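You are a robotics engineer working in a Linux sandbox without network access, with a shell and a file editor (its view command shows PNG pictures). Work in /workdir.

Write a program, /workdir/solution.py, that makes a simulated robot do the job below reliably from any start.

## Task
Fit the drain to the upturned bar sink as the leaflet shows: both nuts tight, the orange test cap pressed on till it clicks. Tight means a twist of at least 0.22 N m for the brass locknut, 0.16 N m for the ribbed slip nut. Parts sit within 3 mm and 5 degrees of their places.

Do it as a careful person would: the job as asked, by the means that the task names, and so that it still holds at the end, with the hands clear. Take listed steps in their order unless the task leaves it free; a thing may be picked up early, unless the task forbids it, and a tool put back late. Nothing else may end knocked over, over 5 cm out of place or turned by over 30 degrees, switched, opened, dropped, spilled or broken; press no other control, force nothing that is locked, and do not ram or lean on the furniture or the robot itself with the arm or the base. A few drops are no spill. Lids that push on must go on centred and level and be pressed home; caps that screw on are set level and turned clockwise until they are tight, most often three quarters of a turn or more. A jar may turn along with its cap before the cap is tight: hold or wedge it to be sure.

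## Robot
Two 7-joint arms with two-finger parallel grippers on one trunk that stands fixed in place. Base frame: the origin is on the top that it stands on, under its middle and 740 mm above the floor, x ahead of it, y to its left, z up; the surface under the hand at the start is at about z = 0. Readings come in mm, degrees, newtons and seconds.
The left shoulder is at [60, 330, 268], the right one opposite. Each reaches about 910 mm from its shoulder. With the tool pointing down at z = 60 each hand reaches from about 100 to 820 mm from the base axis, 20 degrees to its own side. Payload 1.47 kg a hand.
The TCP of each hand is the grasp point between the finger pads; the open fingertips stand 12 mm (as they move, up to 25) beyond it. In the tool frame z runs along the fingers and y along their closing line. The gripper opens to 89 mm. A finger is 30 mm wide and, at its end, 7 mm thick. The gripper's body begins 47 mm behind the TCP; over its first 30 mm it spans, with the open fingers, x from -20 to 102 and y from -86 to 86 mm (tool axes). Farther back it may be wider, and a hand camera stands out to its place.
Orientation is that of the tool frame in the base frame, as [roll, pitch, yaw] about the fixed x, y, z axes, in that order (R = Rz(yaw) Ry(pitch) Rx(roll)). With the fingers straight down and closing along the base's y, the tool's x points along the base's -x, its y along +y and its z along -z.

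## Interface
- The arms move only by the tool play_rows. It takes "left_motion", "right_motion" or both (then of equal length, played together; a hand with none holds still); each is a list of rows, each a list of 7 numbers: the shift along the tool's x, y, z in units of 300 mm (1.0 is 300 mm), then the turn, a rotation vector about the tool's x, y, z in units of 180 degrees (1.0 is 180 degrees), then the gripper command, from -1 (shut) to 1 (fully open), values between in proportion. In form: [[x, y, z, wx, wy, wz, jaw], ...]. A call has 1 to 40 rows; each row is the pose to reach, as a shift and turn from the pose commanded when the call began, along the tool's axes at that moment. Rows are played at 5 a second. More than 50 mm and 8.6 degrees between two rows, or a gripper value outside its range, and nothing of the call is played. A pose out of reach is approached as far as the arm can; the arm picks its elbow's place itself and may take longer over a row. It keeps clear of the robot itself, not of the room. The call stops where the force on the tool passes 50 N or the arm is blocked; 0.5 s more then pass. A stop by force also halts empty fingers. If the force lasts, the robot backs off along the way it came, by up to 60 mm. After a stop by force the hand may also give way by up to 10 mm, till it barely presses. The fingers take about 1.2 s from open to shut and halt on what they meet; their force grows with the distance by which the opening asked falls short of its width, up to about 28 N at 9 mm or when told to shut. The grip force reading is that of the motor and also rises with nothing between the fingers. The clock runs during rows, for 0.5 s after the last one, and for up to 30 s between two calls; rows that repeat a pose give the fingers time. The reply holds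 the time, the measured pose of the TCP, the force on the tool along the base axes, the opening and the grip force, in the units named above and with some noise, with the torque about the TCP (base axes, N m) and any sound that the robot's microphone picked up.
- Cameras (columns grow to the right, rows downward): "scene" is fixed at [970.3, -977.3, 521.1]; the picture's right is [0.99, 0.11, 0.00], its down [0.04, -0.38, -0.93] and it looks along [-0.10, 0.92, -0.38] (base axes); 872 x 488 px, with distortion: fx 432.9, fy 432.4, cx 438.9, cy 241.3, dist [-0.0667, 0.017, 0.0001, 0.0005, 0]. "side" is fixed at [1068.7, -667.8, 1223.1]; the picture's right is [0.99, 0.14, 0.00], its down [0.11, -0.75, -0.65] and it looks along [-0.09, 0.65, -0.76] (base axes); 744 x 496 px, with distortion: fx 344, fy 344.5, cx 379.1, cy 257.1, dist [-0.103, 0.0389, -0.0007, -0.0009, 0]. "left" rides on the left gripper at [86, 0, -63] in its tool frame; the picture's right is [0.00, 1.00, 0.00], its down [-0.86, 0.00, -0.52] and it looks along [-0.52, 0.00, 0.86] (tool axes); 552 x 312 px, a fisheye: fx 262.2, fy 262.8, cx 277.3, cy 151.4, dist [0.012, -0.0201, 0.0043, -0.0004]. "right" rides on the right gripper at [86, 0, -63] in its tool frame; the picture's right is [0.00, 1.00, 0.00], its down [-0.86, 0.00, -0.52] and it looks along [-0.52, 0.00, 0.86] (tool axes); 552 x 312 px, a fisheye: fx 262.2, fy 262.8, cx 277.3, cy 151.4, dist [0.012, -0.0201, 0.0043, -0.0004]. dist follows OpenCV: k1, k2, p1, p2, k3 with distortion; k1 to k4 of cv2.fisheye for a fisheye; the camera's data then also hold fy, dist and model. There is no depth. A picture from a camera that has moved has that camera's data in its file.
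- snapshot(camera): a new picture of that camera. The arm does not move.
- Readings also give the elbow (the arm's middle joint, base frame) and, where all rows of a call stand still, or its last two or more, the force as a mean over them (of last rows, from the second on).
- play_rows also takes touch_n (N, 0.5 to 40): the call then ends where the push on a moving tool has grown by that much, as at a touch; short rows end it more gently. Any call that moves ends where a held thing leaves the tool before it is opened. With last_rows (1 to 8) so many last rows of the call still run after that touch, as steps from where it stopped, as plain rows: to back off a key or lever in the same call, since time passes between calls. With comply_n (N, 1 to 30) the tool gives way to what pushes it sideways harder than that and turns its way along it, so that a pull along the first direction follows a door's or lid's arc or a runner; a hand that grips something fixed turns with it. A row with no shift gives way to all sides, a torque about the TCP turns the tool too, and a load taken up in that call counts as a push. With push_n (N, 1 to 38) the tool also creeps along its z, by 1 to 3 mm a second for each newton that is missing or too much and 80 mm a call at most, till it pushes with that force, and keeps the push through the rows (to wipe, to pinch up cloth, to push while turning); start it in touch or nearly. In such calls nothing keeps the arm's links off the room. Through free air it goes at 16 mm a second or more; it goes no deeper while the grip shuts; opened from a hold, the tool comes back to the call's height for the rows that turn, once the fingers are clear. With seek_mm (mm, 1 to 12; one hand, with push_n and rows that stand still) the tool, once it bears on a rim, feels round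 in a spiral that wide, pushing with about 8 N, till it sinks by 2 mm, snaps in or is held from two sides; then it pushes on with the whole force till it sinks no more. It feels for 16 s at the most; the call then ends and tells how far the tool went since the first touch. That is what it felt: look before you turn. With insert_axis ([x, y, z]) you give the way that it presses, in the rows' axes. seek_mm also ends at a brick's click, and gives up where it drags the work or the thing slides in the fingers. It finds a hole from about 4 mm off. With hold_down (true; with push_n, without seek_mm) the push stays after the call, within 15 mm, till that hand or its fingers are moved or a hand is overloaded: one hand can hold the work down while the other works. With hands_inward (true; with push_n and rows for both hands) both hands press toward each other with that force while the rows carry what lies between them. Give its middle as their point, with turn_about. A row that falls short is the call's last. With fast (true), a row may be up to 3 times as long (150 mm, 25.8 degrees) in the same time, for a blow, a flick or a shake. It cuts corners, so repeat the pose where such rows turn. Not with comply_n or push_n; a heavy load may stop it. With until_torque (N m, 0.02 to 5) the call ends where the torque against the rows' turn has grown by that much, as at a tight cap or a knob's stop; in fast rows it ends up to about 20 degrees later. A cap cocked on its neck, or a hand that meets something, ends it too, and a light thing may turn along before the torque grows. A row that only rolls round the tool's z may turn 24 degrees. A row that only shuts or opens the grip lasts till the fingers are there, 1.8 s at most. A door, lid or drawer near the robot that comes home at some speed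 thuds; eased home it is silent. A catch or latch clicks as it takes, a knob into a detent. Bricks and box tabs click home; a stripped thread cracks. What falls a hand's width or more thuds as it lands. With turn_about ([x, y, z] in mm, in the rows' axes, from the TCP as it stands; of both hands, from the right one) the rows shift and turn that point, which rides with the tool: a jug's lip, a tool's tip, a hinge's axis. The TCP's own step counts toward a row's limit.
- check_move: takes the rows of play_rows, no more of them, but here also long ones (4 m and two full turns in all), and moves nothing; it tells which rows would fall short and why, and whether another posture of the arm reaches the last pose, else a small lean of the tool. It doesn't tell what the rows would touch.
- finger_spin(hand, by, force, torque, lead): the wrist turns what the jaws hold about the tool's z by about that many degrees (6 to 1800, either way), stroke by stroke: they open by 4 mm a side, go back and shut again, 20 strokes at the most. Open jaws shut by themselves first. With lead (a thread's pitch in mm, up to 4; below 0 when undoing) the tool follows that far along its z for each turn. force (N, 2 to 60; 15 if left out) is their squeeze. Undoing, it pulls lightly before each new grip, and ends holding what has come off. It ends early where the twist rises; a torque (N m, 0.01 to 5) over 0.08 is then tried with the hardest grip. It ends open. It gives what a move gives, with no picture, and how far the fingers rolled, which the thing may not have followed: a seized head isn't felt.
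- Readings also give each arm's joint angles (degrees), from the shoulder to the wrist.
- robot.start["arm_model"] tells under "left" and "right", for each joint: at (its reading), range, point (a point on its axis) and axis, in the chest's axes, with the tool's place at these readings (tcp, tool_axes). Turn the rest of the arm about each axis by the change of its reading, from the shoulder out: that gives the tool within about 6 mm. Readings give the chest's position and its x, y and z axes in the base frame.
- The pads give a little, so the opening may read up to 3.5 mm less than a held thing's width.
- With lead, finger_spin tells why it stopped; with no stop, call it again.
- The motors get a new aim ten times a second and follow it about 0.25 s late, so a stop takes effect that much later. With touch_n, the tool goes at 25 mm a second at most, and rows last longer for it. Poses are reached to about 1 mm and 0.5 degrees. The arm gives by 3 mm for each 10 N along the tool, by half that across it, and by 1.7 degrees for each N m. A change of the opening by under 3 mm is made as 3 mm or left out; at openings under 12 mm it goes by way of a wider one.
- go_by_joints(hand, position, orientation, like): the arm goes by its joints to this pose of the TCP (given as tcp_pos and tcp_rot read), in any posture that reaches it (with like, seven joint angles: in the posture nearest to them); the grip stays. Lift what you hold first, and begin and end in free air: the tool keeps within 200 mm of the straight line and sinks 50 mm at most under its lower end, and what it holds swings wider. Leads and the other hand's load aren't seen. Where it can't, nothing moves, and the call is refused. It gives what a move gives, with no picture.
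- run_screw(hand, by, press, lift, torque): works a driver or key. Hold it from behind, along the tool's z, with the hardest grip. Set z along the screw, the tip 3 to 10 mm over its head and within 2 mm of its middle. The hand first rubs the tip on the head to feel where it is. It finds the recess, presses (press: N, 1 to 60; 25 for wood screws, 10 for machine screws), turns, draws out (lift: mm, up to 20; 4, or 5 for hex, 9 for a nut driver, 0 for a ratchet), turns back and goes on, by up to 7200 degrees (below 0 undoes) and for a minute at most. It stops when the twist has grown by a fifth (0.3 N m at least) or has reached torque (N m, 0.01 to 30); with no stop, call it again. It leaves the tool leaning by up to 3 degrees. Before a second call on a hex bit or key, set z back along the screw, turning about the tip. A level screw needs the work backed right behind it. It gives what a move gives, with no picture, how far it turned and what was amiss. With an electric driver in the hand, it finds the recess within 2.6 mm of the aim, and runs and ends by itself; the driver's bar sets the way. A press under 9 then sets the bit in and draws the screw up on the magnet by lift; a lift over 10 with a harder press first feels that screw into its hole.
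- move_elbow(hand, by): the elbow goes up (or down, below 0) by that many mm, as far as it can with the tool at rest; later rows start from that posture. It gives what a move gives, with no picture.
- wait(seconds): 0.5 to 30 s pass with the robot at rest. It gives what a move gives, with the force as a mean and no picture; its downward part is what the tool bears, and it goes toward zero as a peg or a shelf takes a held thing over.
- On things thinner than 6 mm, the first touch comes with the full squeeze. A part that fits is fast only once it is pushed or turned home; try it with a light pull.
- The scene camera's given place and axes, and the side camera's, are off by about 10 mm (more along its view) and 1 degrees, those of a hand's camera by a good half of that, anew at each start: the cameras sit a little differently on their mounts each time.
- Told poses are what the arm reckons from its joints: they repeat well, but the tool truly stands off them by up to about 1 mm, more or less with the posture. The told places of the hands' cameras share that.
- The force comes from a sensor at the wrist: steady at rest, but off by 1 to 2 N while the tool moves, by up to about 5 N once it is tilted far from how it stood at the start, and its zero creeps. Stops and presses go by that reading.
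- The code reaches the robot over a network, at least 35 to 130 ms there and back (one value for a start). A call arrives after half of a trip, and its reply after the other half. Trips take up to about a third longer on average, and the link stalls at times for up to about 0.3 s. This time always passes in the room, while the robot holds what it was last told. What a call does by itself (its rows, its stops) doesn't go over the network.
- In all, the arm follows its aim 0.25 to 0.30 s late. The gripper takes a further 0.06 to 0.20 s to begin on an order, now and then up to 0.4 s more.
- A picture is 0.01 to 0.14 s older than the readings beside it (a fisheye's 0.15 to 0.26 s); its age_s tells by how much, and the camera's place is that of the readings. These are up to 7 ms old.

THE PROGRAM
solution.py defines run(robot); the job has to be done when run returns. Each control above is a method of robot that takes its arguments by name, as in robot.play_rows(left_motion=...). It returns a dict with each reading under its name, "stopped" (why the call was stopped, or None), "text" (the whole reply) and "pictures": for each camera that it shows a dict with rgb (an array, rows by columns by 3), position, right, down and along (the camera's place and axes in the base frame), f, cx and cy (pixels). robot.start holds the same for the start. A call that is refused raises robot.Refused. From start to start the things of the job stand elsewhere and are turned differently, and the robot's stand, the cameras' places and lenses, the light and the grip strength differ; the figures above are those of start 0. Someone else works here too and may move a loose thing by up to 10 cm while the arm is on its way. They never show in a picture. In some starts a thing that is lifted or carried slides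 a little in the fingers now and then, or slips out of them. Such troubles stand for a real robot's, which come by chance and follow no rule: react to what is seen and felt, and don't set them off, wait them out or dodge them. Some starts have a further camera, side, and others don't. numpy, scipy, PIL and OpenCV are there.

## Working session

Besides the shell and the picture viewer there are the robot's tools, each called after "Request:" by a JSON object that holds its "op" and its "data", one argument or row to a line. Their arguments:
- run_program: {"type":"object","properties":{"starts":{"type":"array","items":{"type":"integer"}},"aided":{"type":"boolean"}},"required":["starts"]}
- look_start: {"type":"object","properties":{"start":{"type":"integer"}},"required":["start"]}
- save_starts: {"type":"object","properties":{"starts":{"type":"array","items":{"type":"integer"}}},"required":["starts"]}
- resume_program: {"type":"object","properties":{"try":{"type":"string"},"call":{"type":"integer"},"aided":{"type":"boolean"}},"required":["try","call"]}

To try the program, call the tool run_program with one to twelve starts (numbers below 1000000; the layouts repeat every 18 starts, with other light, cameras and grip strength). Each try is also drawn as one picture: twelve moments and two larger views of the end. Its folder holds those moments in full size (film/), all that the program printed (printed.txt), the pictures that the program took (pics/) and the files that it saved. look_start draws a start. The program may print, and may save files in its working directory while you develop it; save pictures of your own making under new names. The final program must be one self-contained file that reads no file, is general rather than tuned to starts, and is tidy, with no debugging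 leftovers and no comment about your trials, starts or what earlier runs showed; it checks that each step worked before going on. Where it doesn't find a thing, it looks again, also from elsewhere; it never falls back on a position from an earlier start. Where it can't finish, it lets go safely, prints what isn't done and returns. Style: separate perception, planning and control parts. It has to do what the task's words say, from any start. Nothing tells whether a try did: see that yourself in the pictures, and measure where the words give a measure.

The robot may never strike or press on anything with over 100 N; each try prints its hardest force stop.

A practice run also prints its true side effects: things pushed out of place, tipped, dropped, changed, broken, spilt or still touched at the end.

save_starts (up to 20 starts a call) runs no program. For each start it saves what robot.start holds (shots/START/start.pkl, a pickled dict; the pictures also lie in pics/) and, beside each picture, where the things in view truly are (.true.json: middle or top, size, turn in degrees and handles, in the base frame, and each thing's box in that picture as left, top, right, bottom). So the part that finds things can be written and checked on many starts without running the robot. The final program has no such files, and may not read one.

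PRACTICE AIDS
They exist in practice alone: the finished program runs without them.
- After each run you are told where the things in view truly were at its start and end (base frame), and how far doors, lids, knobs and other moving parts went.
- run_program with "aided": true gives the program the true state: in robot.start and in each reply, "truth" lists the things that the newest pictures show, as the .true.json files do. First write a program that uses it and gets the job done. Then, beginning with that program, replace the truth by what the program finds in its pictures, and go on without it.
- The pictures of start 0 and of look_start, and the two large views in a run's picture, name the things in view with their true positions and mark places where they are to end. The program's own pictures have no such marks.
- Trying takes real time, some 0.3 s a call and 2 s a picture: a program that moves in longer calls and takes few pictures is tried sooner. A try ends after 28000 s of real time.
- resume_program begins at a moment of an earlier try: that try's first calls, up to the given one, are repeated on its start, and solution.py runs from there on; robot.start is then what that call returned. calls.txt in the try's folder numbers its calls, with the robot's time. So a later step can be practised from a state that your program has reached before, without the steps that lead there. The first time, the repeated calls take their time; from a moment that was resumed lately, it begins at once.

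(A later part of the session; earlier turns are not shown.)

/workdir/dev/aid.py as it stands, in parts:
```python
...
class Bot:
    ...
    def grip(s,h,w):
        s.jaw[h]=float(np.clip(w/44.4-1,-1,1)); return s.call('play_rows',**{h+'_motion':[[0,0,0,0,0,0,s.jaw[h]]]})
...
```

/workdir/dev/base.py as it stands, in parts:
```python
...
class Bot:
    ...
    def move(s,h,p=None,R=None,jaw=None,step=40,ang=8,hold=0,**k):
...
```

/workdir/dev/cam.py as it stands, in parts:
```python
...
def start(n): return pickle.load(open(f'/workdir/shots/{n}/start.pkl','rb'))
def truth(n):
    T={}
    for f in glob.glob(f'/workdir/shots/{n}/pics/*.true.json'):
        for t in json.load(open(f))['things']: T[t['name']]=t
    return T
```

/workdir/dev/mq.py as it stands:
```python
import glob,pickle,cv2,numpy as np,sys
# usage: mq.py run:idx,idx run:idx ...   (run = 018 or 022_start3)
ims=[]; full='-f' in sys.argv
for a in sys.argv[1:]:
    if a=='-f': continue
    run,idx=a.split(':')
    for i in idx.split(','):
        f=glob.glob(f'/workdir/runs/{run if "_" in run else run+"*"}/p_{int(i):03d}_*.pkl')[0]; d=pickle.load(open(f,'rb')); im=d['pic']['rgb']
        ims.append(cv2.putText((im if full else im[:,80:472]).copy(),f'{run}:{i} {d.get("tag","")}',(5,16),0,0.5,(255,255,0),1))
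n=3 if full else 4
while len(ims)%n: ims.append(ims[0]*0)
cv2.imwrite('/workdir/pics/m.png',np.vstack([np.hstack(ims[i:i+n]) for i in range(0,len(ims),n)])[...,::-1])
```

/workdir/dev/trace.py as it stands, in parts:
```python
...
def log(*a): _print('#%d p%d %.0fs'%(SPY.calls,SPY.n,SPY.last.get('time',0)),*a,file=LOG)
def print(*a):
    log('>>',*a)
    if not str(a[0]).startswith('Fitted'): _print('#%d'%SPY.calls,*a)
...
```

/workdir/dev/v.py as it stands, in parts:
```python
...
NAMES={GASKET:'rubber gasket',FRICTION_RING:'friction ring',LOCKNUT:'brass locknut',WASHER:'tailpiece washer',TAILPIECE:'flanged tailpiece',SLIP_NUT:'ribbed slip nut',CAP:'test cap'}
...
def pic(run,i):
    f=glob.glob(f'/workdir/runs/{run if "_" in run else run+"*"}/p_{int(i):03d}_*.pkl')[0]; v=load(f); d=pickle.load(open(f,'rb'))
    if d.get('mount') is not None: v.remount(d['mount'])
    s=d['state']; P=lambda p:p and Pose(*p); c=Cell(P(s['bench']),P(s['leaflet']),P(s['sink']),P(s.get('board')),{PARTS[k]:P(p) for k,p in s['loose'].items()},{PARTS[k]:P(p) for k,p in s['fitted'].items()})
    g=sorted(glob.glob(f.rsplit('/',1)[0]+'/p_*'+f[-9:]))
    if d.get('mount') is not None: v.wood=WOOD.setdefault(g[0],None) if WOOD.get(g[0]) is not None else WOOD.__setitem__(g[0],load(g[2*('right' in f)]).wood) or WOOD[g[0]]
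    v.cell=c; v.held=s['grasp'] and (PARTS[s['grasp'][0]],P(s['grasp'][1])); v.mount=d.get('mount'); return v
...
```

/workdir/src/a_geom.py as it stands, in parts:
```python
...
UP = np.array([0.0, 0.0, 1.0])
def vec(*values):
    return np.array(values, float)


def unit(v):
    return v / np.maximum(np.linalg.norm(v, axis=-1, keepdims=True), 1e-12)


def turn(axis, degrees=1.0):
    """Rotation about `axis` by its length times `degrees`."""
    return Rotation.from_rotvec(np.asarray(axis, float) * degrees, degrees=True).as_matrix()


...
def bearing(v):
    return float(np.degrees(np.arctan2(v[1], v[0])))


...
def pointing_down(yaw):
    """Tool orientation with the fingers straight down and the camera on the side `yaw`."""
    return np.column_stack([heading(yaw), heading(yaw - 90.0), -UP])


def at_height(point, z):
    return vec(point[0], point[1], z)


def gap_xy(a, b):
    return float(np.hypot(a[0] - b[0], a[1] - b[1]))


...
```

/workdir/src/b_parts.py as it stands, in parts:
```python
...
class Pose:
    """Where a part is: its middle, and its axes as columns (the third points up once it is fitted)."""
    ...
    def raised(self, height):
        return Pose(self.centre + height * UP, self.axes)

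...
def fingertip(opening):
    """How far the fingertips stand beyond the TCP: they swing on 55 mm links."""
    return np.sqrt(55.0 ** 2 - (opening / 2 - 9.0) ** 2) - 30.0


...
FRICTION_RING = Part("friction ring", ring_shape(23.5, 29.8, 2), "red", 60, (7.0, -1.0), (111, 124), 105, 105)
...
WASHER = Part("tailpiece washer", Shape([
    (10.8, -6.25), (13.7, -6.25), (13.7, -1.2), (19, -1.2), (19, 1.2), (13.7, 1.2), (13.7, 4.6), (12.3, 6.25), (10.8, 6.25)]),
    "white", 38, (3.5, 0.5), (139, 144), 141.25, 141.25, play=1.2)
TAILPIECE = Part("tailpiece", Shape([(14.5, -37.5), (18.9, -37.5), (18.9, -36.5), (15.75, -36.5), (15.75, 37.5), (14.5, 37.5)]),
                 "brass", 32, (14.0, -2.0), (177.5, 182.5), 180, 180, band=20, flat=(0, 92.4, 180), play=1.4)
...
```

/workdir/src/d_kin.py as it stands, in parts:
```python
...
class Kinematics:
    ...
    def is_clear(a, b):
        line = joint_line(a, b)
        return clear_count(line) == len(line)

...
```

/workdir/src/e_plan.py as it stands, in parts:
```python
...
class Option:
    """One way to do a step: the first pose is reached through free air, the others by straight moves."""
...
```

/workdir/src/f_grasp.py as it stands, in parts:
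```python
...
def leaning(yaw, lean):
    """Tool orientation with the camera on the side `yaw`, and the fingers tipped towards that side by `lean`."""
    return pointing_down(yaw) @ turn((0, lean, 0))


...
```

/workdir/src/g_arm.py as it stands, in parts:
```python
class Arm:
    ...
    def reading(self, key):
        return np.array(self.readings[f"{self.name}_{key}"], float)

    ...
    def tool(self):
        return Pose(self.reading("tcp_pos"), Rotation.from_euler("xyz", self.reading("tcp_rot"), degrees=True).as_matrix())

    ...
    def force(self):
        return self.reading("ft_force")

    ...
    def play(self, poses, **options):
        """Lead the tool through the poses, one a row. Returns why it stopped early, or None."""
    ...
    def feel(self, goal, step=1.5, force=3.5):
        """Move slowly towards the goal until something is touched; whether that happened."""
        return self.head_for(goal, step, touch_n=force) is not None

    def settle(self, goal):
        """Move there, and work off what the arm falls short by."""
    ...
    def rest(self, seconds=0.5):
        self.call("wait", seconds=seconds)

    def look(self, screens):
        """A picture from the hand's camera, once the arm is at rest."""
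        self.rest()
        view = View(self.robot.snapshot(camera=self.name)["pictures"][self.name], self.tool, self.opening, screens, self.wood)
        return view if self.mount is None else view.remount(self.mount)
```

```bash
cd /workdir; python dev/mq.py 037_start101:45,49 037_start102:31 037_start97:20; python - <<'EOF'
exec(open('/workdir/dev/v.py').read())
for run,i,p in (('037_start101',50,TAILPIECE),('037_start102',32,WASHER)):
    v=pic(run,i); print(v.cell.sink.centre,bearing(v.cell.sink.axes[:,0]),{k.name:(q.centre,q.axis) for k,q in v.cell.loose.items()})
    print(pic(run,i-1).truth.get(NAMES[p]))
EOF
grep -v "advance\|twist\|grip " runs/037_start97/log.txt | sed -n '/Fitted: rubber/,$p' | grep -v "park\|nearby\|look_closer" | cut -c1-170 | head -60
```

```text
[491.18  19.28 140.  ] 72.98183177155275 {'test cap': (array([365.89, 299.48,  19.83]), array([-0.3 ,  0.1 ,  0.95])), 'slip nut': (array([535.47, 379.83,  13.05]), array([-0.01, -0.1 ,  0.99]))}
{'name': 'flanged tailpiece', 'centre': [476.0, 166.0, 18.0], 'size': [38.0, 38.0, 75.0], 'yaw': 96.0, 'tilt': 90, 'foot_top_z': [-5.0, 42.0]}
[514.42  70.06 140.  ] 8.348170108901417 {'test cap': (array([406.9 , 271.88,  13.41]), array([-0.  ,  0.07,  1.  ])), 'tailpiece': (array([624.45, 345.58,  21.41]), array([-0.48, -0.87,  0.11])), 'slip nut': (array([479.49, 539.09,  20.52]), array([-0.03,  0.39,  0.92]))}
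{'name': 'tailpiece washer', 'centre': [402.0, 423.0, 15.0], 'size': [38.0, 38.0, 12.0], 'yaw': -179.0, 'tilt': 0, 'foot_top_z': [9.0, 22.0]}
#130 p17 182s >> Fitted: rubber gasket.
#131 p17 186s start right c3/0 q[ 35   2 -33 128   1  50  91] [ 506.9 -319.2   36. ] t179.6 y-90 
#133 p18 187s sight_again friction ring [ 505.2 -320.1   22. ] t0.0 y0 s=1.68| err [ 1.2 -0.1 -0. ] t0 y101.0 
#133 p18 187s rail_bearing 101 
#137 p19 191s sight_again friction ring [ 504.8 -320.2   22. ] t0.0 y0 s=1.65| err [ 0.8 -0.2 -0. ] t0 y101.0 
#137 p19 191s rail_bearing 101 
#139 p19 196s feel False right [ 505.2 -320.2   35.8] F[ 0.  -0.2  0. ] w75.2 short 0.2 
#144 p20 202s sight_held friction ring from [-0.1 -0.  13.8] ax-0.1 to [-0.2 -0.5 14.7] t179.6 y-79 s=1.69 ax-0.4 | err [ 0.3 -0.4  1. ] t0 
#145 p20 204s    stopped go_by_joints stopped (right hand): the held thing left the tool; the commanded pose is now the measured one
#145 p20 204s    text go_by_joints ['heard: thud', 'stopped (right hand): the held thing left the tool; the commanded pose is now the measured one']
#145 p20 204s >> Setback: the right arm was stopped: stopped (right hand): the held thing left the tool; the commanded pose is now the measured one.
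#145 p20 204s >> Setback: the friction ring is not in the hand.
#146 p20 206s start right c2/0 q[ 40  -3 -10 115 -16  48  38] [551.7 -96.3 304.3] t156.0 y0 
#148 p21 207s find_board ([488.5 354.4  -0. ] t0.0 y92, 0.67) 
#148 p21 207s note_loose  nut[606 266  13]5  cap[630 353  14]3 sher[351 226  10]1 iece[427 461  41]9 knut[ 414 -268   27]0 ring[ 586 -129   18]1 
#151 p21 213s start right c29/24 q[ 31  20 -26 111  42  56  70] [ 585.7 -137.1   34.5] t155.3 y-90 
#154 p22 216s sight_again friction ring [ 584.6 -131.8    2.5] t2.7 y0 s=1.62| err [ 0.6 -0.8 -0.5] t3 y158.0 
#157 p22 224s start right c17/6 q[ 116  -53 -111  112    0   49  -95] [ 586.2 -198.2   24.4] t132.0 y91 
#160 p22 231s feel True right [ 584.6 -139.4   28.1] F[ 0.  -0.6  0.6] w0.0 short 3.7 
#161 p22 236s feel False right [ 586.8 -197.4   30.3] F[0.2 2.  4.4] w0.0 short 2.8 
#162 p22 237s drag_out None 
#165 p22 244s start right c6/1 q[ 141  -28 -120  112  -26   56   90] [ 565.1 -185.7   25.8] t177.3 y-58 
#168 p23 247s sight_again friction ring [ 586.7 -166.5    1. ] t0.0 y0 s=1.64| err [ 0.7 -0.5 -0. ] t0 y158.0 
#174 p24 252s sight_again friction ring [ 586.7 -166.2    1. ] t0.0 y0 s=1.54| err [ 0.7 -0.2 -0. ] t0 y158.0 
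#179 p24 260s feel True right [ 566.2 -179.5   34.6] F[-0.1 -0.3  0.4] w26.0 short 9.9 
#181 p24 262s >> Setback: a finger met something beside the friction ring.
#188 p24 272s start right c4/0 q[ 92  17 -64  74   3  77  32] [533.3   9.3 463.1] t156.0 y0 
#192 p25 278s start right c4/0 q[ 66  21 -53  64  39  94 -68] [516.5  26.2 463.1] t156.0 y90 
#194 p26 279s find_sink ([516.6   8.3 140. ] t0.0 y2, 0.80) 
#195 p26 282s start right c2/0 q[ 63  29 -39  77  18  80  24] [549.6   8.3 273.8] t180.0 y0 
#197 p27 284s sight_stack [516.6   9.1 140. ] t0.0 y2 s=0.60| err [ 0.6  0.1 -0. ] t0 y91.0 
#198 p27 286s start right c2/0 q[ 59  -4 -39 116 -15  45  28] [ 582.5 -171.7  304.3] t156.0 y0 
#200 p28 287s find_board ([487.7 356.1  -0. ] t0.0 y90, 0.68) 
#200 p28 287s note_loose  nut[606 266  13]5  cap[630 353  14]3 sher[351 226  10]1 iece[427 461  41]9 knut[ 414 -268   27]0 ring[ 589 -167   17]1 
#202 p28 293s start right c6/0 q[ 130  -29 -115  107   -8   57  104] [ 590.9 -220.1   24.9] t160.0 y-88 
#207 p28 304s feel True right [ 589.4 -161.3   28.5] F[-0.1 -0.6  0.5] w0.0 short 3.6 
#208 p28 309s feel False right [ 591.1 -220.1   28.7] F[0.9 1.7 1.9] w0.0 short 0.6 
#209 p28 310s drag_out None 
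#209 p28 310s >> Setback: no safe way there was found.
#210 p28 311s >> Setback: no safe way there was found.
#210 p28 311s >> Setback: no safe way there was found.
#214 p28 323s start right c4/0 q[ 92  17 -64  74   3  77  32] [533.5   9.1 463.1] t156.0 y0 
#217 p29 328s start right c4/0 q[ 66  21 -53  64  39  94 -68] [516.6  25.9 463.1] t156.0 y90 
#219 p30 329s find_sink ([516.8   8.4 140. ] t0.0 y2, 0.80) 
#220 p30 332s start right c2/0 q[ 63  29 -39  77  18  80  24] [549.8   8.4 273.8] t180.0 y0 
#222 p31 333s sight_stack [516.8   9.  140. ] t0.0 y2 s=0.59| err [ 0.8 -0.  -0. ] t0 y91.0 
#224 p31 336s start right c2/0 q[ 58  -6 -41 118 -15  45  24] [ 587.4 -207.4  304.3] t156.0 y0 
#226 p32 337s find_board ([531.6 151.4  -0. ] t0.0 y174, 0.61) 
#226 p32 337s note_loose  nut[606 266  13]5  cap[630 353  14]3 sher[351 226  10]1 iece[427 461  41]9 knut[ 414 -268   27]0 ring[ 591 -206   16]2 
#227 p32 340s start right c3/0 q[ 51  21 -44 109  18  55  -1] [ 590.3 -229.9   40.3] t178.5 y-0 
#230 p33 343s sight_again friction ring [ 588.8 -204.8    1. ] t0.0 y0 s=1.75| err [ 0.8  0.2 -0. ] t0 y155.0 
#236 p34 349s sight_again friction ring [ 588.6 -204.9    1. ] t0.0 y0 s=1.61| err [ 0.6  0.1 -0. ] t0 y155.0 
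#241 p34 357s feel True right [ 588.1 -228.1   38. ] F[ 0.3 -0.3  0.5] w26.0 short 12.7 
#243 p34 358s >> Setback: a finger met something beside the friction ring.
#247 p34 365s start right c2/0 q[ 52  20 -42 113  16  53  77] [ 565.3 -211.    24.9] t180.0 y-75 
#249 p35 366s sight_again friction ring [ 588.5 -204.9    1. ] t0.0 y0 s=1.65| err [ 0.5  0.1 -0. ] t0 y155.0 
#255 p36 371s sight_again friction ring [ 588.3 -204.9    1. ] t0.0 y1 s=1.47| err [ 0.3  0.1 -0. ] t0 y155.0 
#260 p36 380s feel True right [ 565.1 -211.9   25.1] F[ 0.2 -0.2  0.4] w26.0 short 0.9 
#263 p36 383s feel True right [ 565.3 -210.8   25.3] F[ 0.1 -0.4  0.3] w16.8 short 3.9 
#266 p36 387s >> Setback: the fingers did not close on the friction ring.
```

View /workdir/pics/m.png

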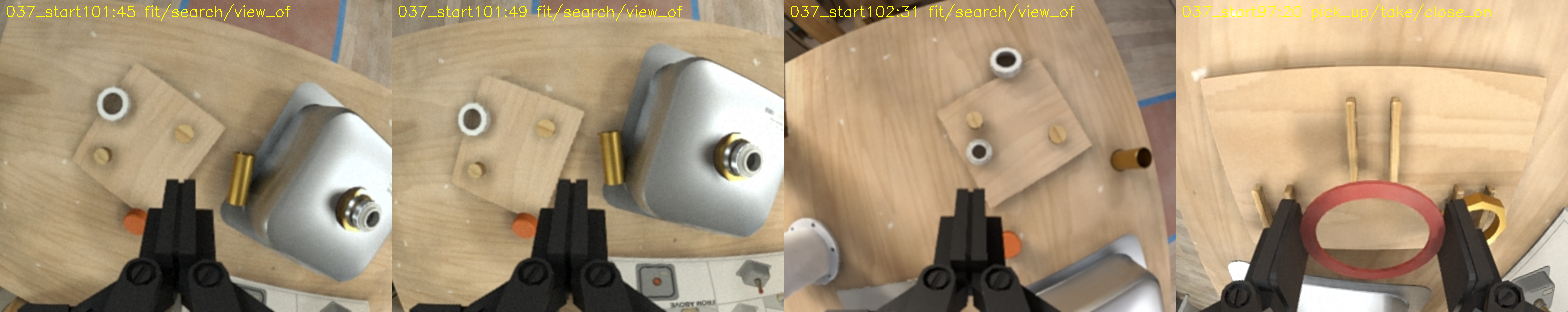

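```bash
cd /workdir; python dev/mq.py 037_start97:23,33,35,36,37,38,39,40; grep -v "advance\|twist\|grip " runs/037_start97/log.txt | sed -n '/^#266/,$p' | grep -v "park\|nearby\|look_closer\|find_\|sight_stack\|note_loose\|start right c[0-9]/0" | cut -c1-150 | head -40; python - <<'EOF'
exec(open('/workdir/dev/v.py').read())
print(pic('037_start97',20).truth['ring board'])
EOF
```

```text
#266 p36 387s >> Setback: the fingers did not close on the friction ring.
#270 p36 394s start right c11/3 q[ 44  27 -38 102  19  57 -61] [ 609.3 -217.    24.9] t180.0 y60 
#272 p37 395s sight_again friction ring [ 581.6 -204.     1. ] t0.0 y1 s=1.74| err [ 0.6 -0.  -0. ] t0 y158.0 
#275 p38 398s sight_again friction ring [ 581.6 -204.1    1. ] t0.0 y0 s=1.67| err [ 0.6 -0.1 -0. ] t0 y158.0 
#277 p38 404s feel True right [ 602.4 -216.1   34.1] F[0.  0.1 0.7] w26.0 short 9.2 
#279 p38 406s >> Setback: a finger met something beside the friction ring.
#299 p42 435s start right c14/4 q[ 46  15 -31 114   9  52 145] [ 566.1 -187.7   38.9] t178.0 y-135 
#302 p43 438s sight_again friction ring [ 581.  -204.4    1. ] t0.0 y0 s=1.74| err [-0.  -0.4 -0. ] t0 y158.0 
#305 p44 441s sight_again friction ring [ 581.  -204.2    1. ] t0.0 y0 s=1.66| err [ 0.  -0.2 -0. ] t0 y158.0 
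#307 p44 447s feel False right [ 563.9 -187.    25.2] F[ 0.5 -0.4  0.3] w26.0 short 0.4 
#309 p44 449s feel True right [ 563.9 -187.    25.4] F[ 0.5 -0.4  0.1] w16.8 short 4.5 
#312 p44 453s >> Setback: the fingers did not close on the friction ring.
#317 p44 460s start right c24/23 q[ 41  16 -31 114  11  52  50] [ 563.9 -221.4   24.9] t180.0 y-45 
#319 p45 461s sight_again friction ring [ 574.5 -197.3    1. ] t0.0 y0 s=1.69| err [ 0.5 -0.3 -0. ] t0 y157.0 
#322 p46 464s sight_again friction ring [ 574.4 -197.1    1. ] t0.0 y0 s=1.59| err [ 0.4 -0.1 -0. ] t0 y157.0 
#324 p46 470s feel True right [ 563.  -218.1   33.9] F[ 0.2 -0.3  0.3] w26.0 short 9.0 
#326 p46 472s >> Setback: a finger met something beside the friction ring.
#330 p46 478s start right c41/37 q[ 42  16 -27 114   9  52 130] [ 553.5 -185.1   24.9] t180.0 y-120 
#332 p47 479s sight_again friction ring [ 574.3 -197.     1. ] t0.0 y0 s=1.73| err [ 0.3  0.  -0. ] t0 y157.0 
#338 p48 485s sight_again friction ring [ 574.1 -197.     1. ] t0.0 y0 s=1.64| err [ 0.1  0.  -0. ] t0 y157.0 
#343 p48 494s feel True right [ 552.6 -184.9   25.2] F[ 0.5 -0.5  0.5] w26.0 short 0.6 
#346 p48 497s feel True right [ 552.6 -184.9   25.3] F[ 0.2 -0.4  0.6] w17.2 short 3.6 
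#349 p48 500s >> Setback: the fingers did not close on the friction ring.
#371 p52 533s start right c26/12 q[  37   21  -32  106   27   58 -114] [ 591.1 -191.8   40.3] t168.4 y105 
#374 p53 535s sight_again friction ring [ 565.3 -192.8    1. ] t0.0 y1 s=1.77| err [ 0.3  0.2 -0. ] t0 y154.0 
#375 p53 542s start right c13/10 q[ 43  13 -29 118   8  51  85] [ 541.9 -199.1   24.9] t180.0 y-75 
#377 p54 543s sight_again friction ring [ 565.1 -193.2    1. ] t0.0 y1 s=1.72| err [ 0.1 -0.2 -0. ] t0 y154.0 
#381 p55 547s sight_again friction ring [ 564.8 -193.3    1. ] t0.0 y0 s=1.66| err [-0.2 -0.3 -0. ] t0 y154.0 
#383 p55 552s feel False right [ 541.8 -199.4   25.1] F[ 0.7 -0.7  0.8] w26.0 short 0.3 
#385 p55 555s feel True right [ 541.9 -199.3   25.3] F[ 0.  -0.5  0.4] w16.4 short 4.4 
#388 p55 558s >> Setback: the fingers did not close on the friction ring.
#392 p55 565s start right c26/23 q[ 41  17 -31 114  11  52   5] [ 564.9 -217.5   24.9] t180.0 y-0 
#394 p56 566s sight_again friction ring [ 574.8 -192.2    1. ] t0.0 y0 s=1.75| err [ 0.8 -0.2 -0. ] t0 y151.0 
#398 p57 570s sight_again friction ring [ 574.9 -192.1    1. ] t0.0 y0 s=1.62| err [ 0.9 -0.1 -0. ] t0 y151.0 
#400 p57 576s feel True right [ 575.  -216.2   34.1] F[ 0.5 -0.4  0.6] w26.0 short 9.2 
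#402 p57 577s >> Setback: a finger met something beside the friction ring.
#407 p57 584s start right c59/55 q[ 34  21 -24 107  10  54 -39] [ 591.9 -209.3   24.9] t180.0 y45 
#409 p58 585s sight_again friction ring [ 575.  -191.8    1. ] t0.0 y0 s=1.74| err [ 1.   0.2 -0. ] t0 y151.0 
#412 p59 588s sight_again friction ring [ 575.1 -191.8    1. ] t0.0 y0 s=1.67| err [ 1.1  0.2 -0. ] t0 y151.0 
#414 p59 594s feel True right [ 592.2 -209.1   25.1] F[ 0.  -0.3  0.5] w26.0 short 0.3 
{'name': 'ring board', 'centre': [497.0, -285.0, 11.0], 'size': [170.0, 250.0, 21.0], 'yaw': 101.0, 'tilt': 0, 'foot_top_z': [0.0, 21.0]}
```

View /workdir/pics/m.png

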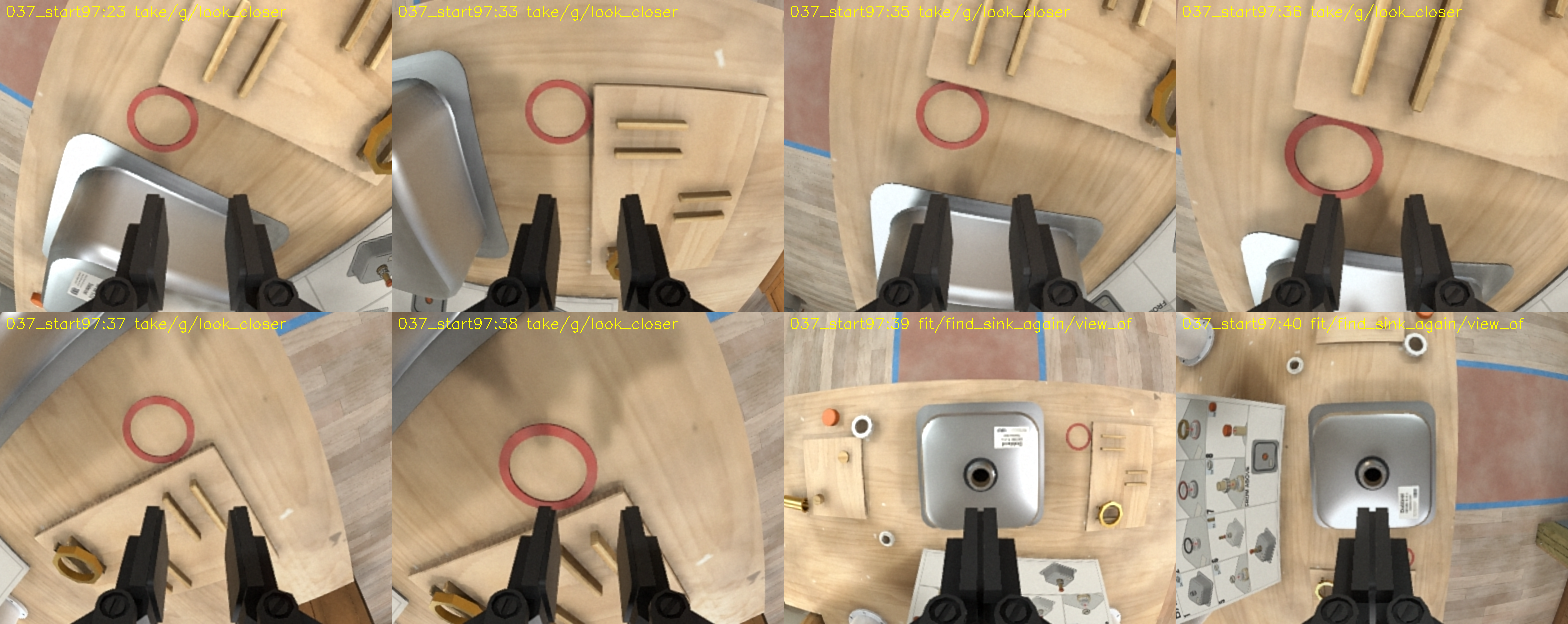

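```bash
cd /workdir; cat dev/drops.py; ls runs/035_start84 runs/034_start72 | head -20; grep -h "friction" runs/034_*/log.txt runs/035_*/log.txt runs/03[012]*/log.txt | grep -v "sight_on_stack\|sight_held" | cut -c1-140 | head -50
```

```text
# ---- practice only: let go of parts on the way, to rehearse the recovery
DROPS={FRICTION_RING:1,WASHER:4}
_place=Fitter.place
def place(f):
    g=f.grasp; cell=f.cell
    if DROPS.get(g.part,0)>0:
        DROPS[g.part]-=1; rng=np.random.default_rng(int(abs(cell.sink.centre[0])*1000)+SPY.calls)
        away=unit(at_height(g.origin.centre-cell.sink.centre,0)); d=rng.choice([45,70,95,125,140,160,220] if g.part is WASHER else [150,160])
        spot=at_height(cell.sink.centre+turn(UP,rng.uniform(-25,25))@away*d,rng.uniform(185,235) if d<170 else 130)
        f.mover.start([Option(0.0,[tool_holding(g.held,spot,y)]) for y in range(0,360,30)],[g.arm])
        g.arm.grip(g.part.width+12); g.arm.rest(2.0); g.arm.grip(0.0); f.mover.look(g.arm)
        t=SPY.T.get(NAMES[g.part]); print('DROPPED',g.part.name,'at',d,spot,'->',t and (t['centre'],t['tilt']),'sink',cell.sink.centre)
        f.check_grip()
    return _place(f)
Fitter.place=place
PARTS_ALL=list(PARTS)
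_fit=Job.fit
def fit_(j,part):
    if PARTS.index(part)>PARTS.index(WASHER): return
    return _fit(j,part)
Job.fit=fit_
runs/034_start72:
calls.txt
film.png
log.txt
p_001_right.pkl
p_002_right.pkl
p_003_right.pkl
p_004_right.pkl
p_005_right.pkl
p_006_right.pkl
p_007_left.pkl
p_008_left.pkl
p_009_left.pkl
p_010_left.pkl
p_011_right.pkl
p_012_right.pkl
p_013_right.pkl
p_014_right.pkl
p_015_right.pkl
p_016_right.pkl
#153 p21 206s sight_again friction ring [ 545.3 -306.5   22. ] t0.0 y-0 s=1.63| err [0.3 0.5 0. ] t0 y101.0 
#157 p22 210s sight_again friction ring [ 545.1 -306.6   22. ] t0.0 y0 s=1.64| err [ 0.1  0.4 -0. ] t0 y101.0 
#175 p24 236s >> DROPPED friction ring at 70 [511.6 -29.1 187.8] -> ([512.0, -31.0, 101.0], 0) sink [492.   38.1 140. ]
#175 p24 236s >> Setback: the friction ring is not in the hand.
#266 p41 378s >> Stopped: no safe way there was found. Not done: friction ring, locknut, tailpiece washer, tailpiece, slip nut, test cap.
#186 p25 258s sight_again friction ring [ 531.8 -251.1   22. ] t0.0 y0 s=1.69| err [-0.2 -0.1 -0. ] t0 y96.0 
#192 p26 263s sight_again friction ring [ 531.8 -250.4   22. ] t0.0 y0 s=1.67| err [-0.2  0.6 -0. ] t0 y96.0 
#207 p28 287s >> DROPPED friction ring at 70 [516.8  58.1 190.8] -> ([532.0, -251.0, 22.0], 0) sink [492.7 123.8 140. ]
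#207 p28 287s >> Setback: the friction ring is not in the hand.
#321 p45 474s >> Stopped: no safe way there was found. Not done: friction ring, locknut, tailpiece washer, tailpiece, slip nut, test cap.
#156 p21 209s sight_again friction ring [ 519.7 -286.4   22. ] t0.0 y0 s=1.70| err [ 0.7 -0.4 -0. ] t0 y98.0 
#161 p22 214s sight_again friction ring [ 520.  -286.6   22. ] t0.0 y0 s=1.66| err [ 1.  -0.6 -0. ] t0 y98.0 
#174 p24 234s >> DROPPED friction ring at 160 [ 437.1 -113.6  226.6] -> ([420.0, -103.0, 2.0], 177) sink [479.2  40.8 140. ]
#174 p24 234s >> Setback: the friction ring is not in the hand.
#181 p26 245s sight_again friction ring [ 420.6 -103.6    1.7] t2.2 y0 s=1.68| err [ 0.6 -0.6 -0.3] t177 y-88.0 
#207 p31 287s sight_again friction ring [ 420.3 -103.9    2. ] t2.0 y0 s=1.71| err [ 0.3 -0.9  0. ] t177 y-88.0 
#230 p36 324s sight_again friction ring [ 420.3 -103.6    1.6] t2.2 y-0 s=1.67| err [ 0.3 -0.6 -0.4] t177 y-88.0 
#252 p41 362s sight_again friction ring [ 420.3 -103.4    1.8] t2.5 y-0 s=1.70| err [ 0.3 -0.4 -0.2] t177 y-88.0 
#252 p41 362s >> Stopped: no safe way there was found. Not done: friction ring, locknut, tailpiece washer, tailpiece, slip nut, test cap.
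#201 p30 274s sight_again friction ring [ 548.9 -323.9   22. ] t0.0 y-0 s=1.67| err [-1.1  1.1 -0. ] t0 y90.0 
#204 p31 276s sight_again friction ring [ 548.8 -323.9   22. ] t0.0 y0 s=1.64| err [-1.2  1.1 -0. ] t0 y90.0 
#221 p33 300s >> DROPPED friction ring at 125 [552.7 -90.4 210.3] -> ([601.0, -148.0, 2.0], 178) sink [490.7  18.1 140. ]
#221 p33 300s >> Setback: the friction ring is not in the hand.
#229 p35 311s sight_again friction ring [ 600.9 -147.7    2. ] t1.9 y0 s=1.66| err [-0.1  0.3  0. ] t178 y-92.0 
#233 p36 315s sight_again friction ring [ 600.9 -147.2    2. ] t2.0 y0 s=1.72| err [-0.1  0.8  0. ] t178 y-92.0 
#241 p36 329s >> Setback: the fingers did not close on the friction ring.
#250 p37 339s sight_again friction ring [ 613.5 -149.2    1. ] t0.0 y1 s=1.79| err [-3.5 -2.2 -0. ] t180 y-92.0 
#256 p38 345s sight_again friction ring [ 613.5 -149.     1. ] t0.0 y1 s=1.72| err [-3.5 -2.  -0. ] t180 y-92.0 
#261 p38 356s >> Setback: the fingers did not close on the friction ring.
#285 p43 389s sight_again friction ring [ 618.5 -139.8    1. ] t0.0 y0 s=1.81| err [-0.5  0.2 -0. ] t180 y-99.0 
#288 p44 392s sight_again friction ring [ 618.3 -139.8    1. ] t0.0 y1 s=1.71| err [-0.7  0.2 -0. ] t180 y-99.0 
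#295 p44 405s >> Setback: the friction ring is not in the hand.
#302 p46 414s sight_again friction ring [ 617.8 -145.4    1. ] t0.0 y0 s=1.82| err [ -1.2  -5.4 -25. ] t180 y-99.0 
#308 p47 419s sight_again friction ring [ 617.7 -145.7    1. ] t0.0 y0 s=1.69| err [ -1.3  -5.7 -25. ] t180 y-99.0 
#343 p52 475s sight_again friction ring [ 617.7 -148.8    1. ] t0.0 y0 s=1.81| err [-0.3  0.2 -0. ] t180 y-100.0 
#349 p53 481s sight_again friction ring [ 617.6 -148.7    1. ] t0.0 y1 s=1.69| err [-0.4  0.3 -0. ] t180 y-100.0 
#362 p54 500s >> Setback: the friction ring is not in the hand.
#369 p56 509s sight_again friction ring [ 592.  -147.5    1.5] t2.2 y0 s=1.69| err [-1.   0.5 -0.5] t178 y-98.0 
#374 p57 514s sight_again friction ring [ 592.6 -147.3    2.1] t2.3 y0 s=1.68| err [-0.4  0.7  0.1] t178 y-98.0 
#382 p57 529s >> Setback: the fingers did not close on the friction ring.
#412 p62 570s sight_again friction ring [ 596.1 -144.5    1.5] t1.8 y-1 s=1.69| err [-0.9  0.5 -0.5] t178 y-99.0 
#418 p63 576s sight_again friction ring [ 596.2 -144.4    2.1] t2.2 y-0 s=1.72| err [-0.8  0.6  0.1] t178 y-99.0 
#426 p63 589s >> Setback: the fingers did not close on the friction ring.
#432 p64 595s sight_again friction ring [ 594.3 -111.9   10. ] t0.0 y-0 s=0.26| err [-21.7  33.1   9. ] t180 y-101.0 
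#432 p64 595s >> Setback: the friction ring is no longer where it was.
#442 p66 610s sight_again friction ring [ 633.4 -144.2    1. ] t0.0 y0 s=1.81| err [17.4  0.8 -0. ] t180 y-101.0 
#448 p67 616s sight_again friction ring [ 633.2 -144.3    1. ] t0.0 y0 s=1.72| err [17.2  0.7 -0. ] t180 y-101.0 
#456 p67 630s >> Stopped: the fingers did not close on the friction ring. Not done: friction ring, locknut, tailpiece washer, tailpiece, sli
#54 p6 82s >> Stopped: no safe way there was found. Not done: rubber gasket, friction ring, locknut, tailpiece washer, tailpiece, slip nut, 
#172 p20 243s sight_again friction ring [ 524.  -315.4   22. ] t0.0 y0 s=1.71| err [-1.   0.6 -0. ] t0 y77.0 
```

```bash
cd /workdir; cat > dev/t1.py <<'EOF'
def go(job,a):
    c=job.cell; m=job.mover; r=m.right; r.wood=vec(0.13,0.22,5.2); k=a.kin
    def ring():
        m.look(r); t=SPY.T[NAMES[FRICTION_RING]]; return vec(*t['centre']),t['tilt']
    def goto(p):
        if not m.is_clear(r,[p]): log('not clear')
        r.move(p)
    r.asked_opening=26.0
    p,_=ring(); ax=pointing_down(0)
    # drag it to the open bench in front of the board
    goto(Pose(at_height(p,120),ax)); r.grip(0.0); goto(Pose(at_height(p,40),ax)); r.feel(Pose(at_height(p,20),ax),force=2.5); log('tip z',r.tool.centre[2]-fingertip(0))
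    r.move(r.aim.raised(-0.5)); r.move(Pose(r.aim.centre+vec(30,25,0),ax),step=4.0); r.move(r.aim.raised(90))
    def attempt(tag,wall,press,lean,final):
        p,t=ring(); ax=leaning(0,lean); w=11 if wall else 60; pre=w+(6 if wall else 5)
        tip=at_height(p,0)+(24.2*ax[:,1] if wall else 0)
        at=lambda z,o:Pose(tip+UP*(z+15*abs(ax[2,0]))-ax[:,2]*fingertip(o),ax)
        r.grip(pre); r.settle(at(12,pre)); r.feel(at(-4,pre),force=2.5); z0=r.tool.centre[2]
        r.move(r.aim.raised(-press)); r.rest(); f=r.force[2]; z1=r.tool.centre[2]
        r.grip(0.0 if final is None else w+final); r.rest(); o=r.opening; f2=r.force[2]; z2=r.tool.centre[2]; g=r.reading('finger_force')
        r.play([r.aim.raised(h) for h in (3,6,12,20,30,40,50)]); r.rest(); q,t2=ring()
        log('RESULT',tag,'touch z %.1f pressed z %.1f F %.1f -> open %.1f z %.1f F %.1f grip %.0f | lifted open %.1f ring'%(z0,z1,f,o,z2,f2,g,r.opening),p,'->',q,t2)
        if q[2]>10: r.feel(r.aim.raised(-52),step=3.0); r.grip(pre+8)
        r.move(Pose(at_height(r.aim.centre,110),pointing_down(0)))
    attempt('across p0',False,0.0,0,None)
    attempt('across p2',False,2.0,0,None)
    attempt('across p5',False,5.0,0,None)
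    attempt('across p2 soft',False,2.0,0,-2.0)
    attempt('across lean15 p2',False,2.0,15,None)
    attempt('wall p2',True,2.0,0,None)
    attempt('wall p5',True,5.0,0,None)
    attempt('wall p8',True,8.0,0,None)
EOF
python dev/res.py 037_start97 33 dev/t1.py
```

```text
call 230
```

Request:
{"op": "resume_program", "data": {
  "try": "037_start97",
  "call": 230,
  "aided": true
}}

```text
start 97: the program crashed; ended at 431 s after 79 calls; force stops 1, the hardest at 50 N; side effects: bar sink is still touched; picture: runs/043_start97/film.png
truly, at the start (base frame, mm): upturned bar sink middle [516.0, 9.0, 70.0], turned 91.0 degrees; rubber gasket middle [569.0, -235.0, 23.0], turned 101.0 degrees; friction ring middle [504.0, -320.0, 22.0], turned 101.0 degrees; tailpiece washer middle [349.0, 229.0, 6.0], turned 169.0 degrees; flanged tailpiece middle [426.0, 484.0, 17.0], turned 168.0 degrees; brass locknut middle [412.0, -267.0, 27.0], turned 101.0 degrees; ribbed slip nut middle [606.0, 267.0, 13.0], turned 97.0 degrees; test cap middle [632.0, 356.0, 10.0], turned 92.0 degrees; leaflet middle [212.0, -58.0, 133.0], turned 84.0 degrees; pipe board middle [490.0, 360.0, 15.0], turned 90.0 degrees; ring board middle [497.0, -285.0, 11.0], turned 101.0 degrees
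truly, at the end (base frame, mm): upturned bar sink middle [511.0, 17.0, 70.0], turned 92.0 degrees; rubber gasket middle [510.0, 17.0, 102.0], turned 178.0 degrees; friction ring middle [614.0, -150.0, 1.0], turned 156.0 degrees; tailpiece washer middle [349.0, 229.0, 6.0], turned 169.0 degrees; flanged tailpiece middle [426.0, 484.0, 17.0], turned 168.0 degrees; brass locknut middle [410.0, -283.0, 27.0], turned 90.0 degrees; ribbed slip nut middle [606.0, 267.0, 13.0], turned 97.0 degrees; test cap middle [632.0, 356.0, 10.0], turned 92.0 degrees; ring board middle [489.0, -319.0, 11.0], turned 89.0 degrees; pipe board middle [490.0, 360.0, 15.0], turned 90.0 degrees; leaflet middle [212.0, -58.0, 133.0], turned 84.0 degrees
Traceback (most recent call last):
  File "solution.py", line 2470, in run
    def run(robot): go(*restore(robot))
                    ~~^^^^^^^^^^^^^^^^^
  File "solution.py", line 2498, in go
    attempt('across lean15 p2',False,2.0,15,None)
    ~~~~~~~^^^^^^^^^^^^^^^^^^^^^^^^^^^^^^^^^^^^^^
  File "solution.py", line 2487, in attempt
    r.grip(pre); r.settle(at(12,pre)); r.feel(at(-4,pre),force=2.5); z0=r.tool.centre[2]
                 ~~~~~~~~^^^^^^^^^^^^
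  File "solution.py", line 1612, in settle
    self.move(goal)
    ~~~~~~~~~^^^^^^
  File "solution.py", line 1604, in move
    raise Setback(f"the {self.name} arm was stopped: {stopped}")
<run_path>.Setback: the right arm was stopped: stopped in row 4 (right hand): the force on the tool passed its limit at 50 N (the readings are from after the stop); the commanded pose is now the measured one
```

```bash
cd /workdir; grep -v feel runs/043_start97/log.txt | cut -c1-220
```

```text
#6 p1 351s tip z 0.041360134997855624
#22 p2 372s    stopped play_rows stopped in row 5 (right hand): the held thing left the tool; the commanded pose is now the measured one
#22 p2 372s    text play_rows ['stopped in row 5 (right hand): the held thing left the tool; the commanded pose is now the measured one']
#25 p3 374s RESULT across p0 touch z 19.9 pressed z 19.9 F 0.5 -> open 0.0 z 26.1 F 9.6 grip 15 | lifted open 0.0 ring [ 613. -187.    1.] -> [ 613. -166.    1.] 0
#40 p5 392s RESULT across p2 touch z 24.1 pressed z 22.7 F 0.6 -> open 0.0 z 25.9 F 6.5 grip 16 | lifted open 0.0 ring [ 613. -166.    1.] -> [ 614. -152.    1.] 0
#57 p7 409s RESULT across p5 touch z 31.5 pressed z 28.0 F 1.8 -> open 0.0 z 27.3 F -0.3 grip 16 | lifted open 0.0 ring [ 614. -152.    1.] -> [ 614. -150.    1.] 0
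#74 p9 426s RESULT across p2 soft touch z 32.6 pressed z 31.1 F 1.3 -> open 58.4 z 30.7 F 1.8 grip 0 | lifted open 58.0 ring [ 614. -150.    1.] -> [ 614. -150.    1.] 0
#79 p10 431s    stopped play_rows stopped in row 4 (right hand): the force on the tool passed its limit at 50 N (the readings are from after the stop); the commanded pose is now the measured one
#79 p10 431s    text play_rows ['stopped in row 4 (right hand): the force on the tool passed its limit at 50 N (the readings are from after the stop); the commanded pose is now the me']
```

```bash
cd /workdir; cat > dev/t1.py <<'EOF'
def go(job,a):
    c=job.cell; m=job.mover; r=m.right; r.wood=vec(0.13,0.22,5.2); k=a.kin; Y=-90
    def ring():
        m.look(r); t=SPY.T[NAMES[FRICTION_RING]]; return vec(*t['centre']),t['tilt']
    r.asked_opening=26.0
    p,_=ring(); ax=pointing_down(Y)
    m.start([Option(0,[Pose(at_height(p,130),ax)])],[r])
    def centre(p):
        r.grip(0.0); r.move(Pose(at_height(p,100),ax)); r.move(Pose(at_height(p,40),ax)); r.feel(Pose(at_height(p,20),ax),force=2.5)
        d=vec(520,-185,0)-at_height(p,0); r.move(r.aim.raised(-0.5)); r.move(Pose(r.aim.centre+d+unit(d)*12,ax),step=6.0); r.move(r.aim.raised(90))
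    def attempt(tag,wall,press,lean,final,roll=0):
        p,t=ring()
        if gap_xy(p,vec(520,-185))>14: centre(p); p,t=ring()
        ax=leaning(Y,lean)@turn((roll,0,0)); w=11 if wall else 60; pre=w+(6 if wall else 5)
        tip=at_height(p,0)+(24.2*ax[:,1] if wall else 0)
        at=lambda z,o:Pose(tip+UP*(z+15*abs(ax[2,0]))-ax[:,2]*fingertip(o),ax)
        r.grip(pre); r.move(at(70,pre)); r.settle(at(10,pre)); r.feel(at(-4,pre),force=2.5); z0=r.tool.centre[2]-at(0,pre).centre[2]
        r.move(r.aim.raised(-press)); r.rest(); f=r.force[2]; z1=r.tool.centre[2]-at(0,pre).centre[2]
        r.grip(0.0 if final is None else w+final); r.rest(); o=r.opening; f2=r.force[2]; z2=r.tool.centre[2]-at(0,o).centre[2]; g=r.reading('finger_force')
        r.play([r.aim.raised(h) for h in (3,6,12,20,30,40,50)]); r.rest(); q,t2=ring()
        log('RESULT',tag,'touch z %.1f pressed z %.1f F %.1f -> open %.1f z %.1f F %.1f grip %.0f | lifted open %.1f ring'%(z0,z1,f,o,z2,f2,g,r.opening),p,'->',q,t2)
        if q[2]>10: r.feel(r.aim.raised(-52),step=3.0); r.grip(pre+8)
        r.move(Pose(at_height(r.aim.centre,110),pointing_down(Y)))
    attempt('across p2',False,2.0,0,None)
    attempt('across p5',False,5.0,0,None)
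    attempt('across p2 soft',False,2.0,0,-2.0)
    attempt('across lean15 p2',False,2.0,15,None)
    attempt('across lean30 p2',False,2.0,30,None)
    attempt('wall p2',True,2.0,0,None)
    attempt('wall p5',True,5.0,0,None)
    attempt('wall p8',True,8.0,0,None)
    attempt('wall p3 soft',True,3.0,0,-2.0)
EOF
python dev/res.py 037_start97 33 dev/t1.py
```

```text
call 230
```

Request:
{"op": "resume_program", "data": {
  "try": "037_start97",
  "call": 230,
  "aided": true
}}

```text
start 97: the program crashed; ended at 480 s after 111 calls; force stops 1, the hardest at 50 N; side effects: none; picture: runs/044_start97/film.png
truly, at the start (base frame, mm): upturned bar sink middle [516.0, 9.0, 70.0], turned 91.0 degrees; rubber gasket middle [569.0, -235.0, 23.0], turned 101.0 degrees; friction ring middle [504.0, -320.0, 22.0], turned 101.0 degrees; tailpiece washer middle [349.0, 229.0, 6.0], turned 169.0 degrees; flanged tailpiece middle [426.0, 484.0, 17.0], turned 168.0 degrees; brass locknut middle [412.0, -267.0, 27.0], turned 101.0 degrees; ribbed slip nut middle [606.0, 267.0, 13.0], turned 97.0 degrees; test cap middle [632.0, 356.0, 10.0], turned 92.0 degrees; leaflet middle [212.0, -58.0, 133.0], turned 84.0 degrees; pipe board middle [490.0, 360.0, 15.0], turned 90.0 degrees; ring board middle [497.0, -285.0, 11.0], turned 101.0 degrees
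truly, at the end (base frame, mm): upturned bar sink middle [516.0, 9.0, 70.0], turned 91.0 degrees; rubber gasket middle [515.0, 10.0, 102.0], turned 177.0 degrees; friction ring middle [520.0, -184.0, 1.0], turned 153.0 degrees; tailpiece washer middle [349.0, 229.0, 6.0], turned 169.0 degrees; flanged tailpiece middle [426.0, 484.0, 17.0], turned 168.0 degrees; brass locknut middle [410.0, -283.0, 27.0], turned 90.0 degrees; ribbed slip nut middle [606.0, 267.0, 13.0], turned 97.0 degrees; test cap middle [632.0, 356.0, 10.0], turned 92.0 degrees; ring board middle [489.0, -319.0, 11.0], turned 89.0 degrees; leaflet middle [212.0, -58.0, 133.0], turned 84.0 degrees; pipe board middle [490.0, 360.0, 15.0], turned 90.0 degrees
Traceback (most recent call last):
  File "solution.py", line 2470, in run
    def run(robot): go(*restore(robot))
                    ~~^^^^^^^^^^^^^^^^^
  File "solution.py", line 2498, in go
    attempt('across lean30 p2',False,2.0,30,None)
    ~~~~~~~^^^^^^^^^^^^^^^^^^^^^^^^^^^^^^^^^^^^^^
  File "solution.py", line 2487, in attempt
    r.grip(pre); r.move(at(70,pre)); r.settle(at(10,pre)); r.feel(at(-4,pre),force=2.5); z0=r.tool.centre[2]-at(0,pre).centre[2]
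                                     ~~~~~~~~^^^^^^^^^^^^
  File "solution.py", line 1612, in settle
    self.move(goal)
    ~~~~~~~~~^^^^^^
  File "solution.py", line 1604, in move
    raise Setback(f"the {self.name} arm was stopped: {stopped}")
<run_path>.Setback: the right arm was stopped: stopped in row 3 (right hand): the force on the tool passed its limit at 50 N (the readings are from after the stop); the commanded pose is now the measured one
```

```bash
cd /workdir; grep RESULT runs/044_start97/log.txt | cut -c1-220
```

```text
#30 p4 380s RESULT across p2 touch z 0.3 pressed z 0.1 F 4.1 -> open 0.0 z 2.8 F 0.0 grip 16 | lifted open 0.0 ring [ 521. -184.    1.] -> [ 545. -183.    1.] 0
#56 p7 412s RESULT across p5 touch z 0.1 pressed z -0.4 F 10.1 -> open 0.0 z 2.0 F 1.0 grip 17 | lifted open 0.0 ring [ 518. -187.    1.] -> [ 536. -186.    1.] 0
#79 p10 443s RESULT across p2 soft touch z 0.3 pressed z 0.1 F 4.0 -> open 59.2 z 0.1 F 6.8 grip 3 | lifted open 58.0 ring [ 519. -185.    1.] -> [ 519. -185.    1.] 0
#97 p12 464s RESULT across lean15 p2 touch z 0.3 pressed z 0.1 F 4.7 -> open 0.0 z 2.0 F 0.5 grip 16 | lifted open 0.0 ring [ 519. -185.    1.] -> [ 538. -187.    1.] 0
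```

```bash
cd /workdir; python - <<'EOF'
s=open('dev/t1.py').read(); s=s[:s.index("    attempt('across p2',")]
s=s.replace("at=lambda z,o:Pose(tip+UP*(z+15*abs(ax[2,0]))","at=lambda z,o:Pose(tip+UP*(z+15*abs(ax[2,0])+(o/2+7)*abs(ax[2,1]))")
s+='''    attempt('wall p2',True,2.0,0,None)
    attempt('wall p5',True,5.0,0,None)
    attempt('wall p9',True,9.0,0,None)
    attempt('wall p3 soft',True,3.0,0,-2.0)
    attempt('wall p3 roll 5',True,3.0,0,None,5)
    attempt('wall p3 roll -5',True,3.0,0,None,-5)
    attempt('wall p3 lean -20',True,3.0,-20,None)
    attempt('across lean-30 p3',False,3.0,-30,None)
    attempt('across p9',False,9.0,0,None)
    attempt('across p5 soft4',False,5.0,0,-5.0)
'''
open('dev/t1.py','w').write(s)
EOF
python dev/res.py 037_start97 33 dev/t1.py
```

```text
call 230
```

Request:
{"op": "resume_program", "data": {
  "try": "037_start97",
  "call": 230,
  "aided": true
}}

```text
start 97: the program ran to its end; ended at 569 s after 201 calls; force stops 2, the hardest at 50 N; side effects: none; picture: runs/045_start97/film.png
truly, at the start (base frame, mm): upturned bar sink middle [516.0, 9.0, 70.0], turned 91.0 degrees; rubber gasket middle [569.0, -235.0, 23.0], turned 101.0 degrees; friction ring middle [504.0, -320.0, 22.0], turned 101.0 degrees; tailpiece washer middle [349.0, 229.0, 6.0], turned 169.0 degrees; flanged tailpiece middle [426.0, 484.0, 17.0], turned 168.0 degrees; brass locknut middle [412.0, -267.0, 27.0], turned 101.0 degrees; ribbed slip nut middle [606.0, 267.0, 13.0], turned 97.0 degrees; test cap middle [632.0, 356.0, 10.0], turned 92.0 degrees; leaflet middle [212.0, -58.0, 133.0], turned 84.0 degrees; pipe board middle [490.0, 360.0, 15.0], turned 90.0 degrees; ring board middle [497.0, -285.0, 11.0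], turned 101.0 degrees
truly, at the end (base frame, mm): upturned bar sink middle [516.0, 9.0, 70.0], turned 91.0 degrees; rubber gasket middle [515.0, 10.0, 102.0], turned 177.0 degrees; friction ring middle [519.0, -186.0, 1.0], turned 140.0 degrees; tailpiece washer middle [349.0, 229.0, 6.0], turned 169.0 degrees; flanged tailpiece middle [426.0, 484.0, 17.0], turned 168.0 degrees; brass locknut middle [410.0, -283.0, 27.0], turned 90.0 degrees; ribbed slip nut middle [606.0, 267.0, 13.0], turned 97.0 degrees; test cap middle [632.0, 356.0, 10.0], turned 92.0 degrees; ring board middle [489.0, -319.0, 11.0], turned 89.0 degrees; leaflet middle [212.0, -58.0, 133.0], turned 84.0 degrees; pipe board middle [490.0, 360.0, 15.0], turned 90.0 degrees
```

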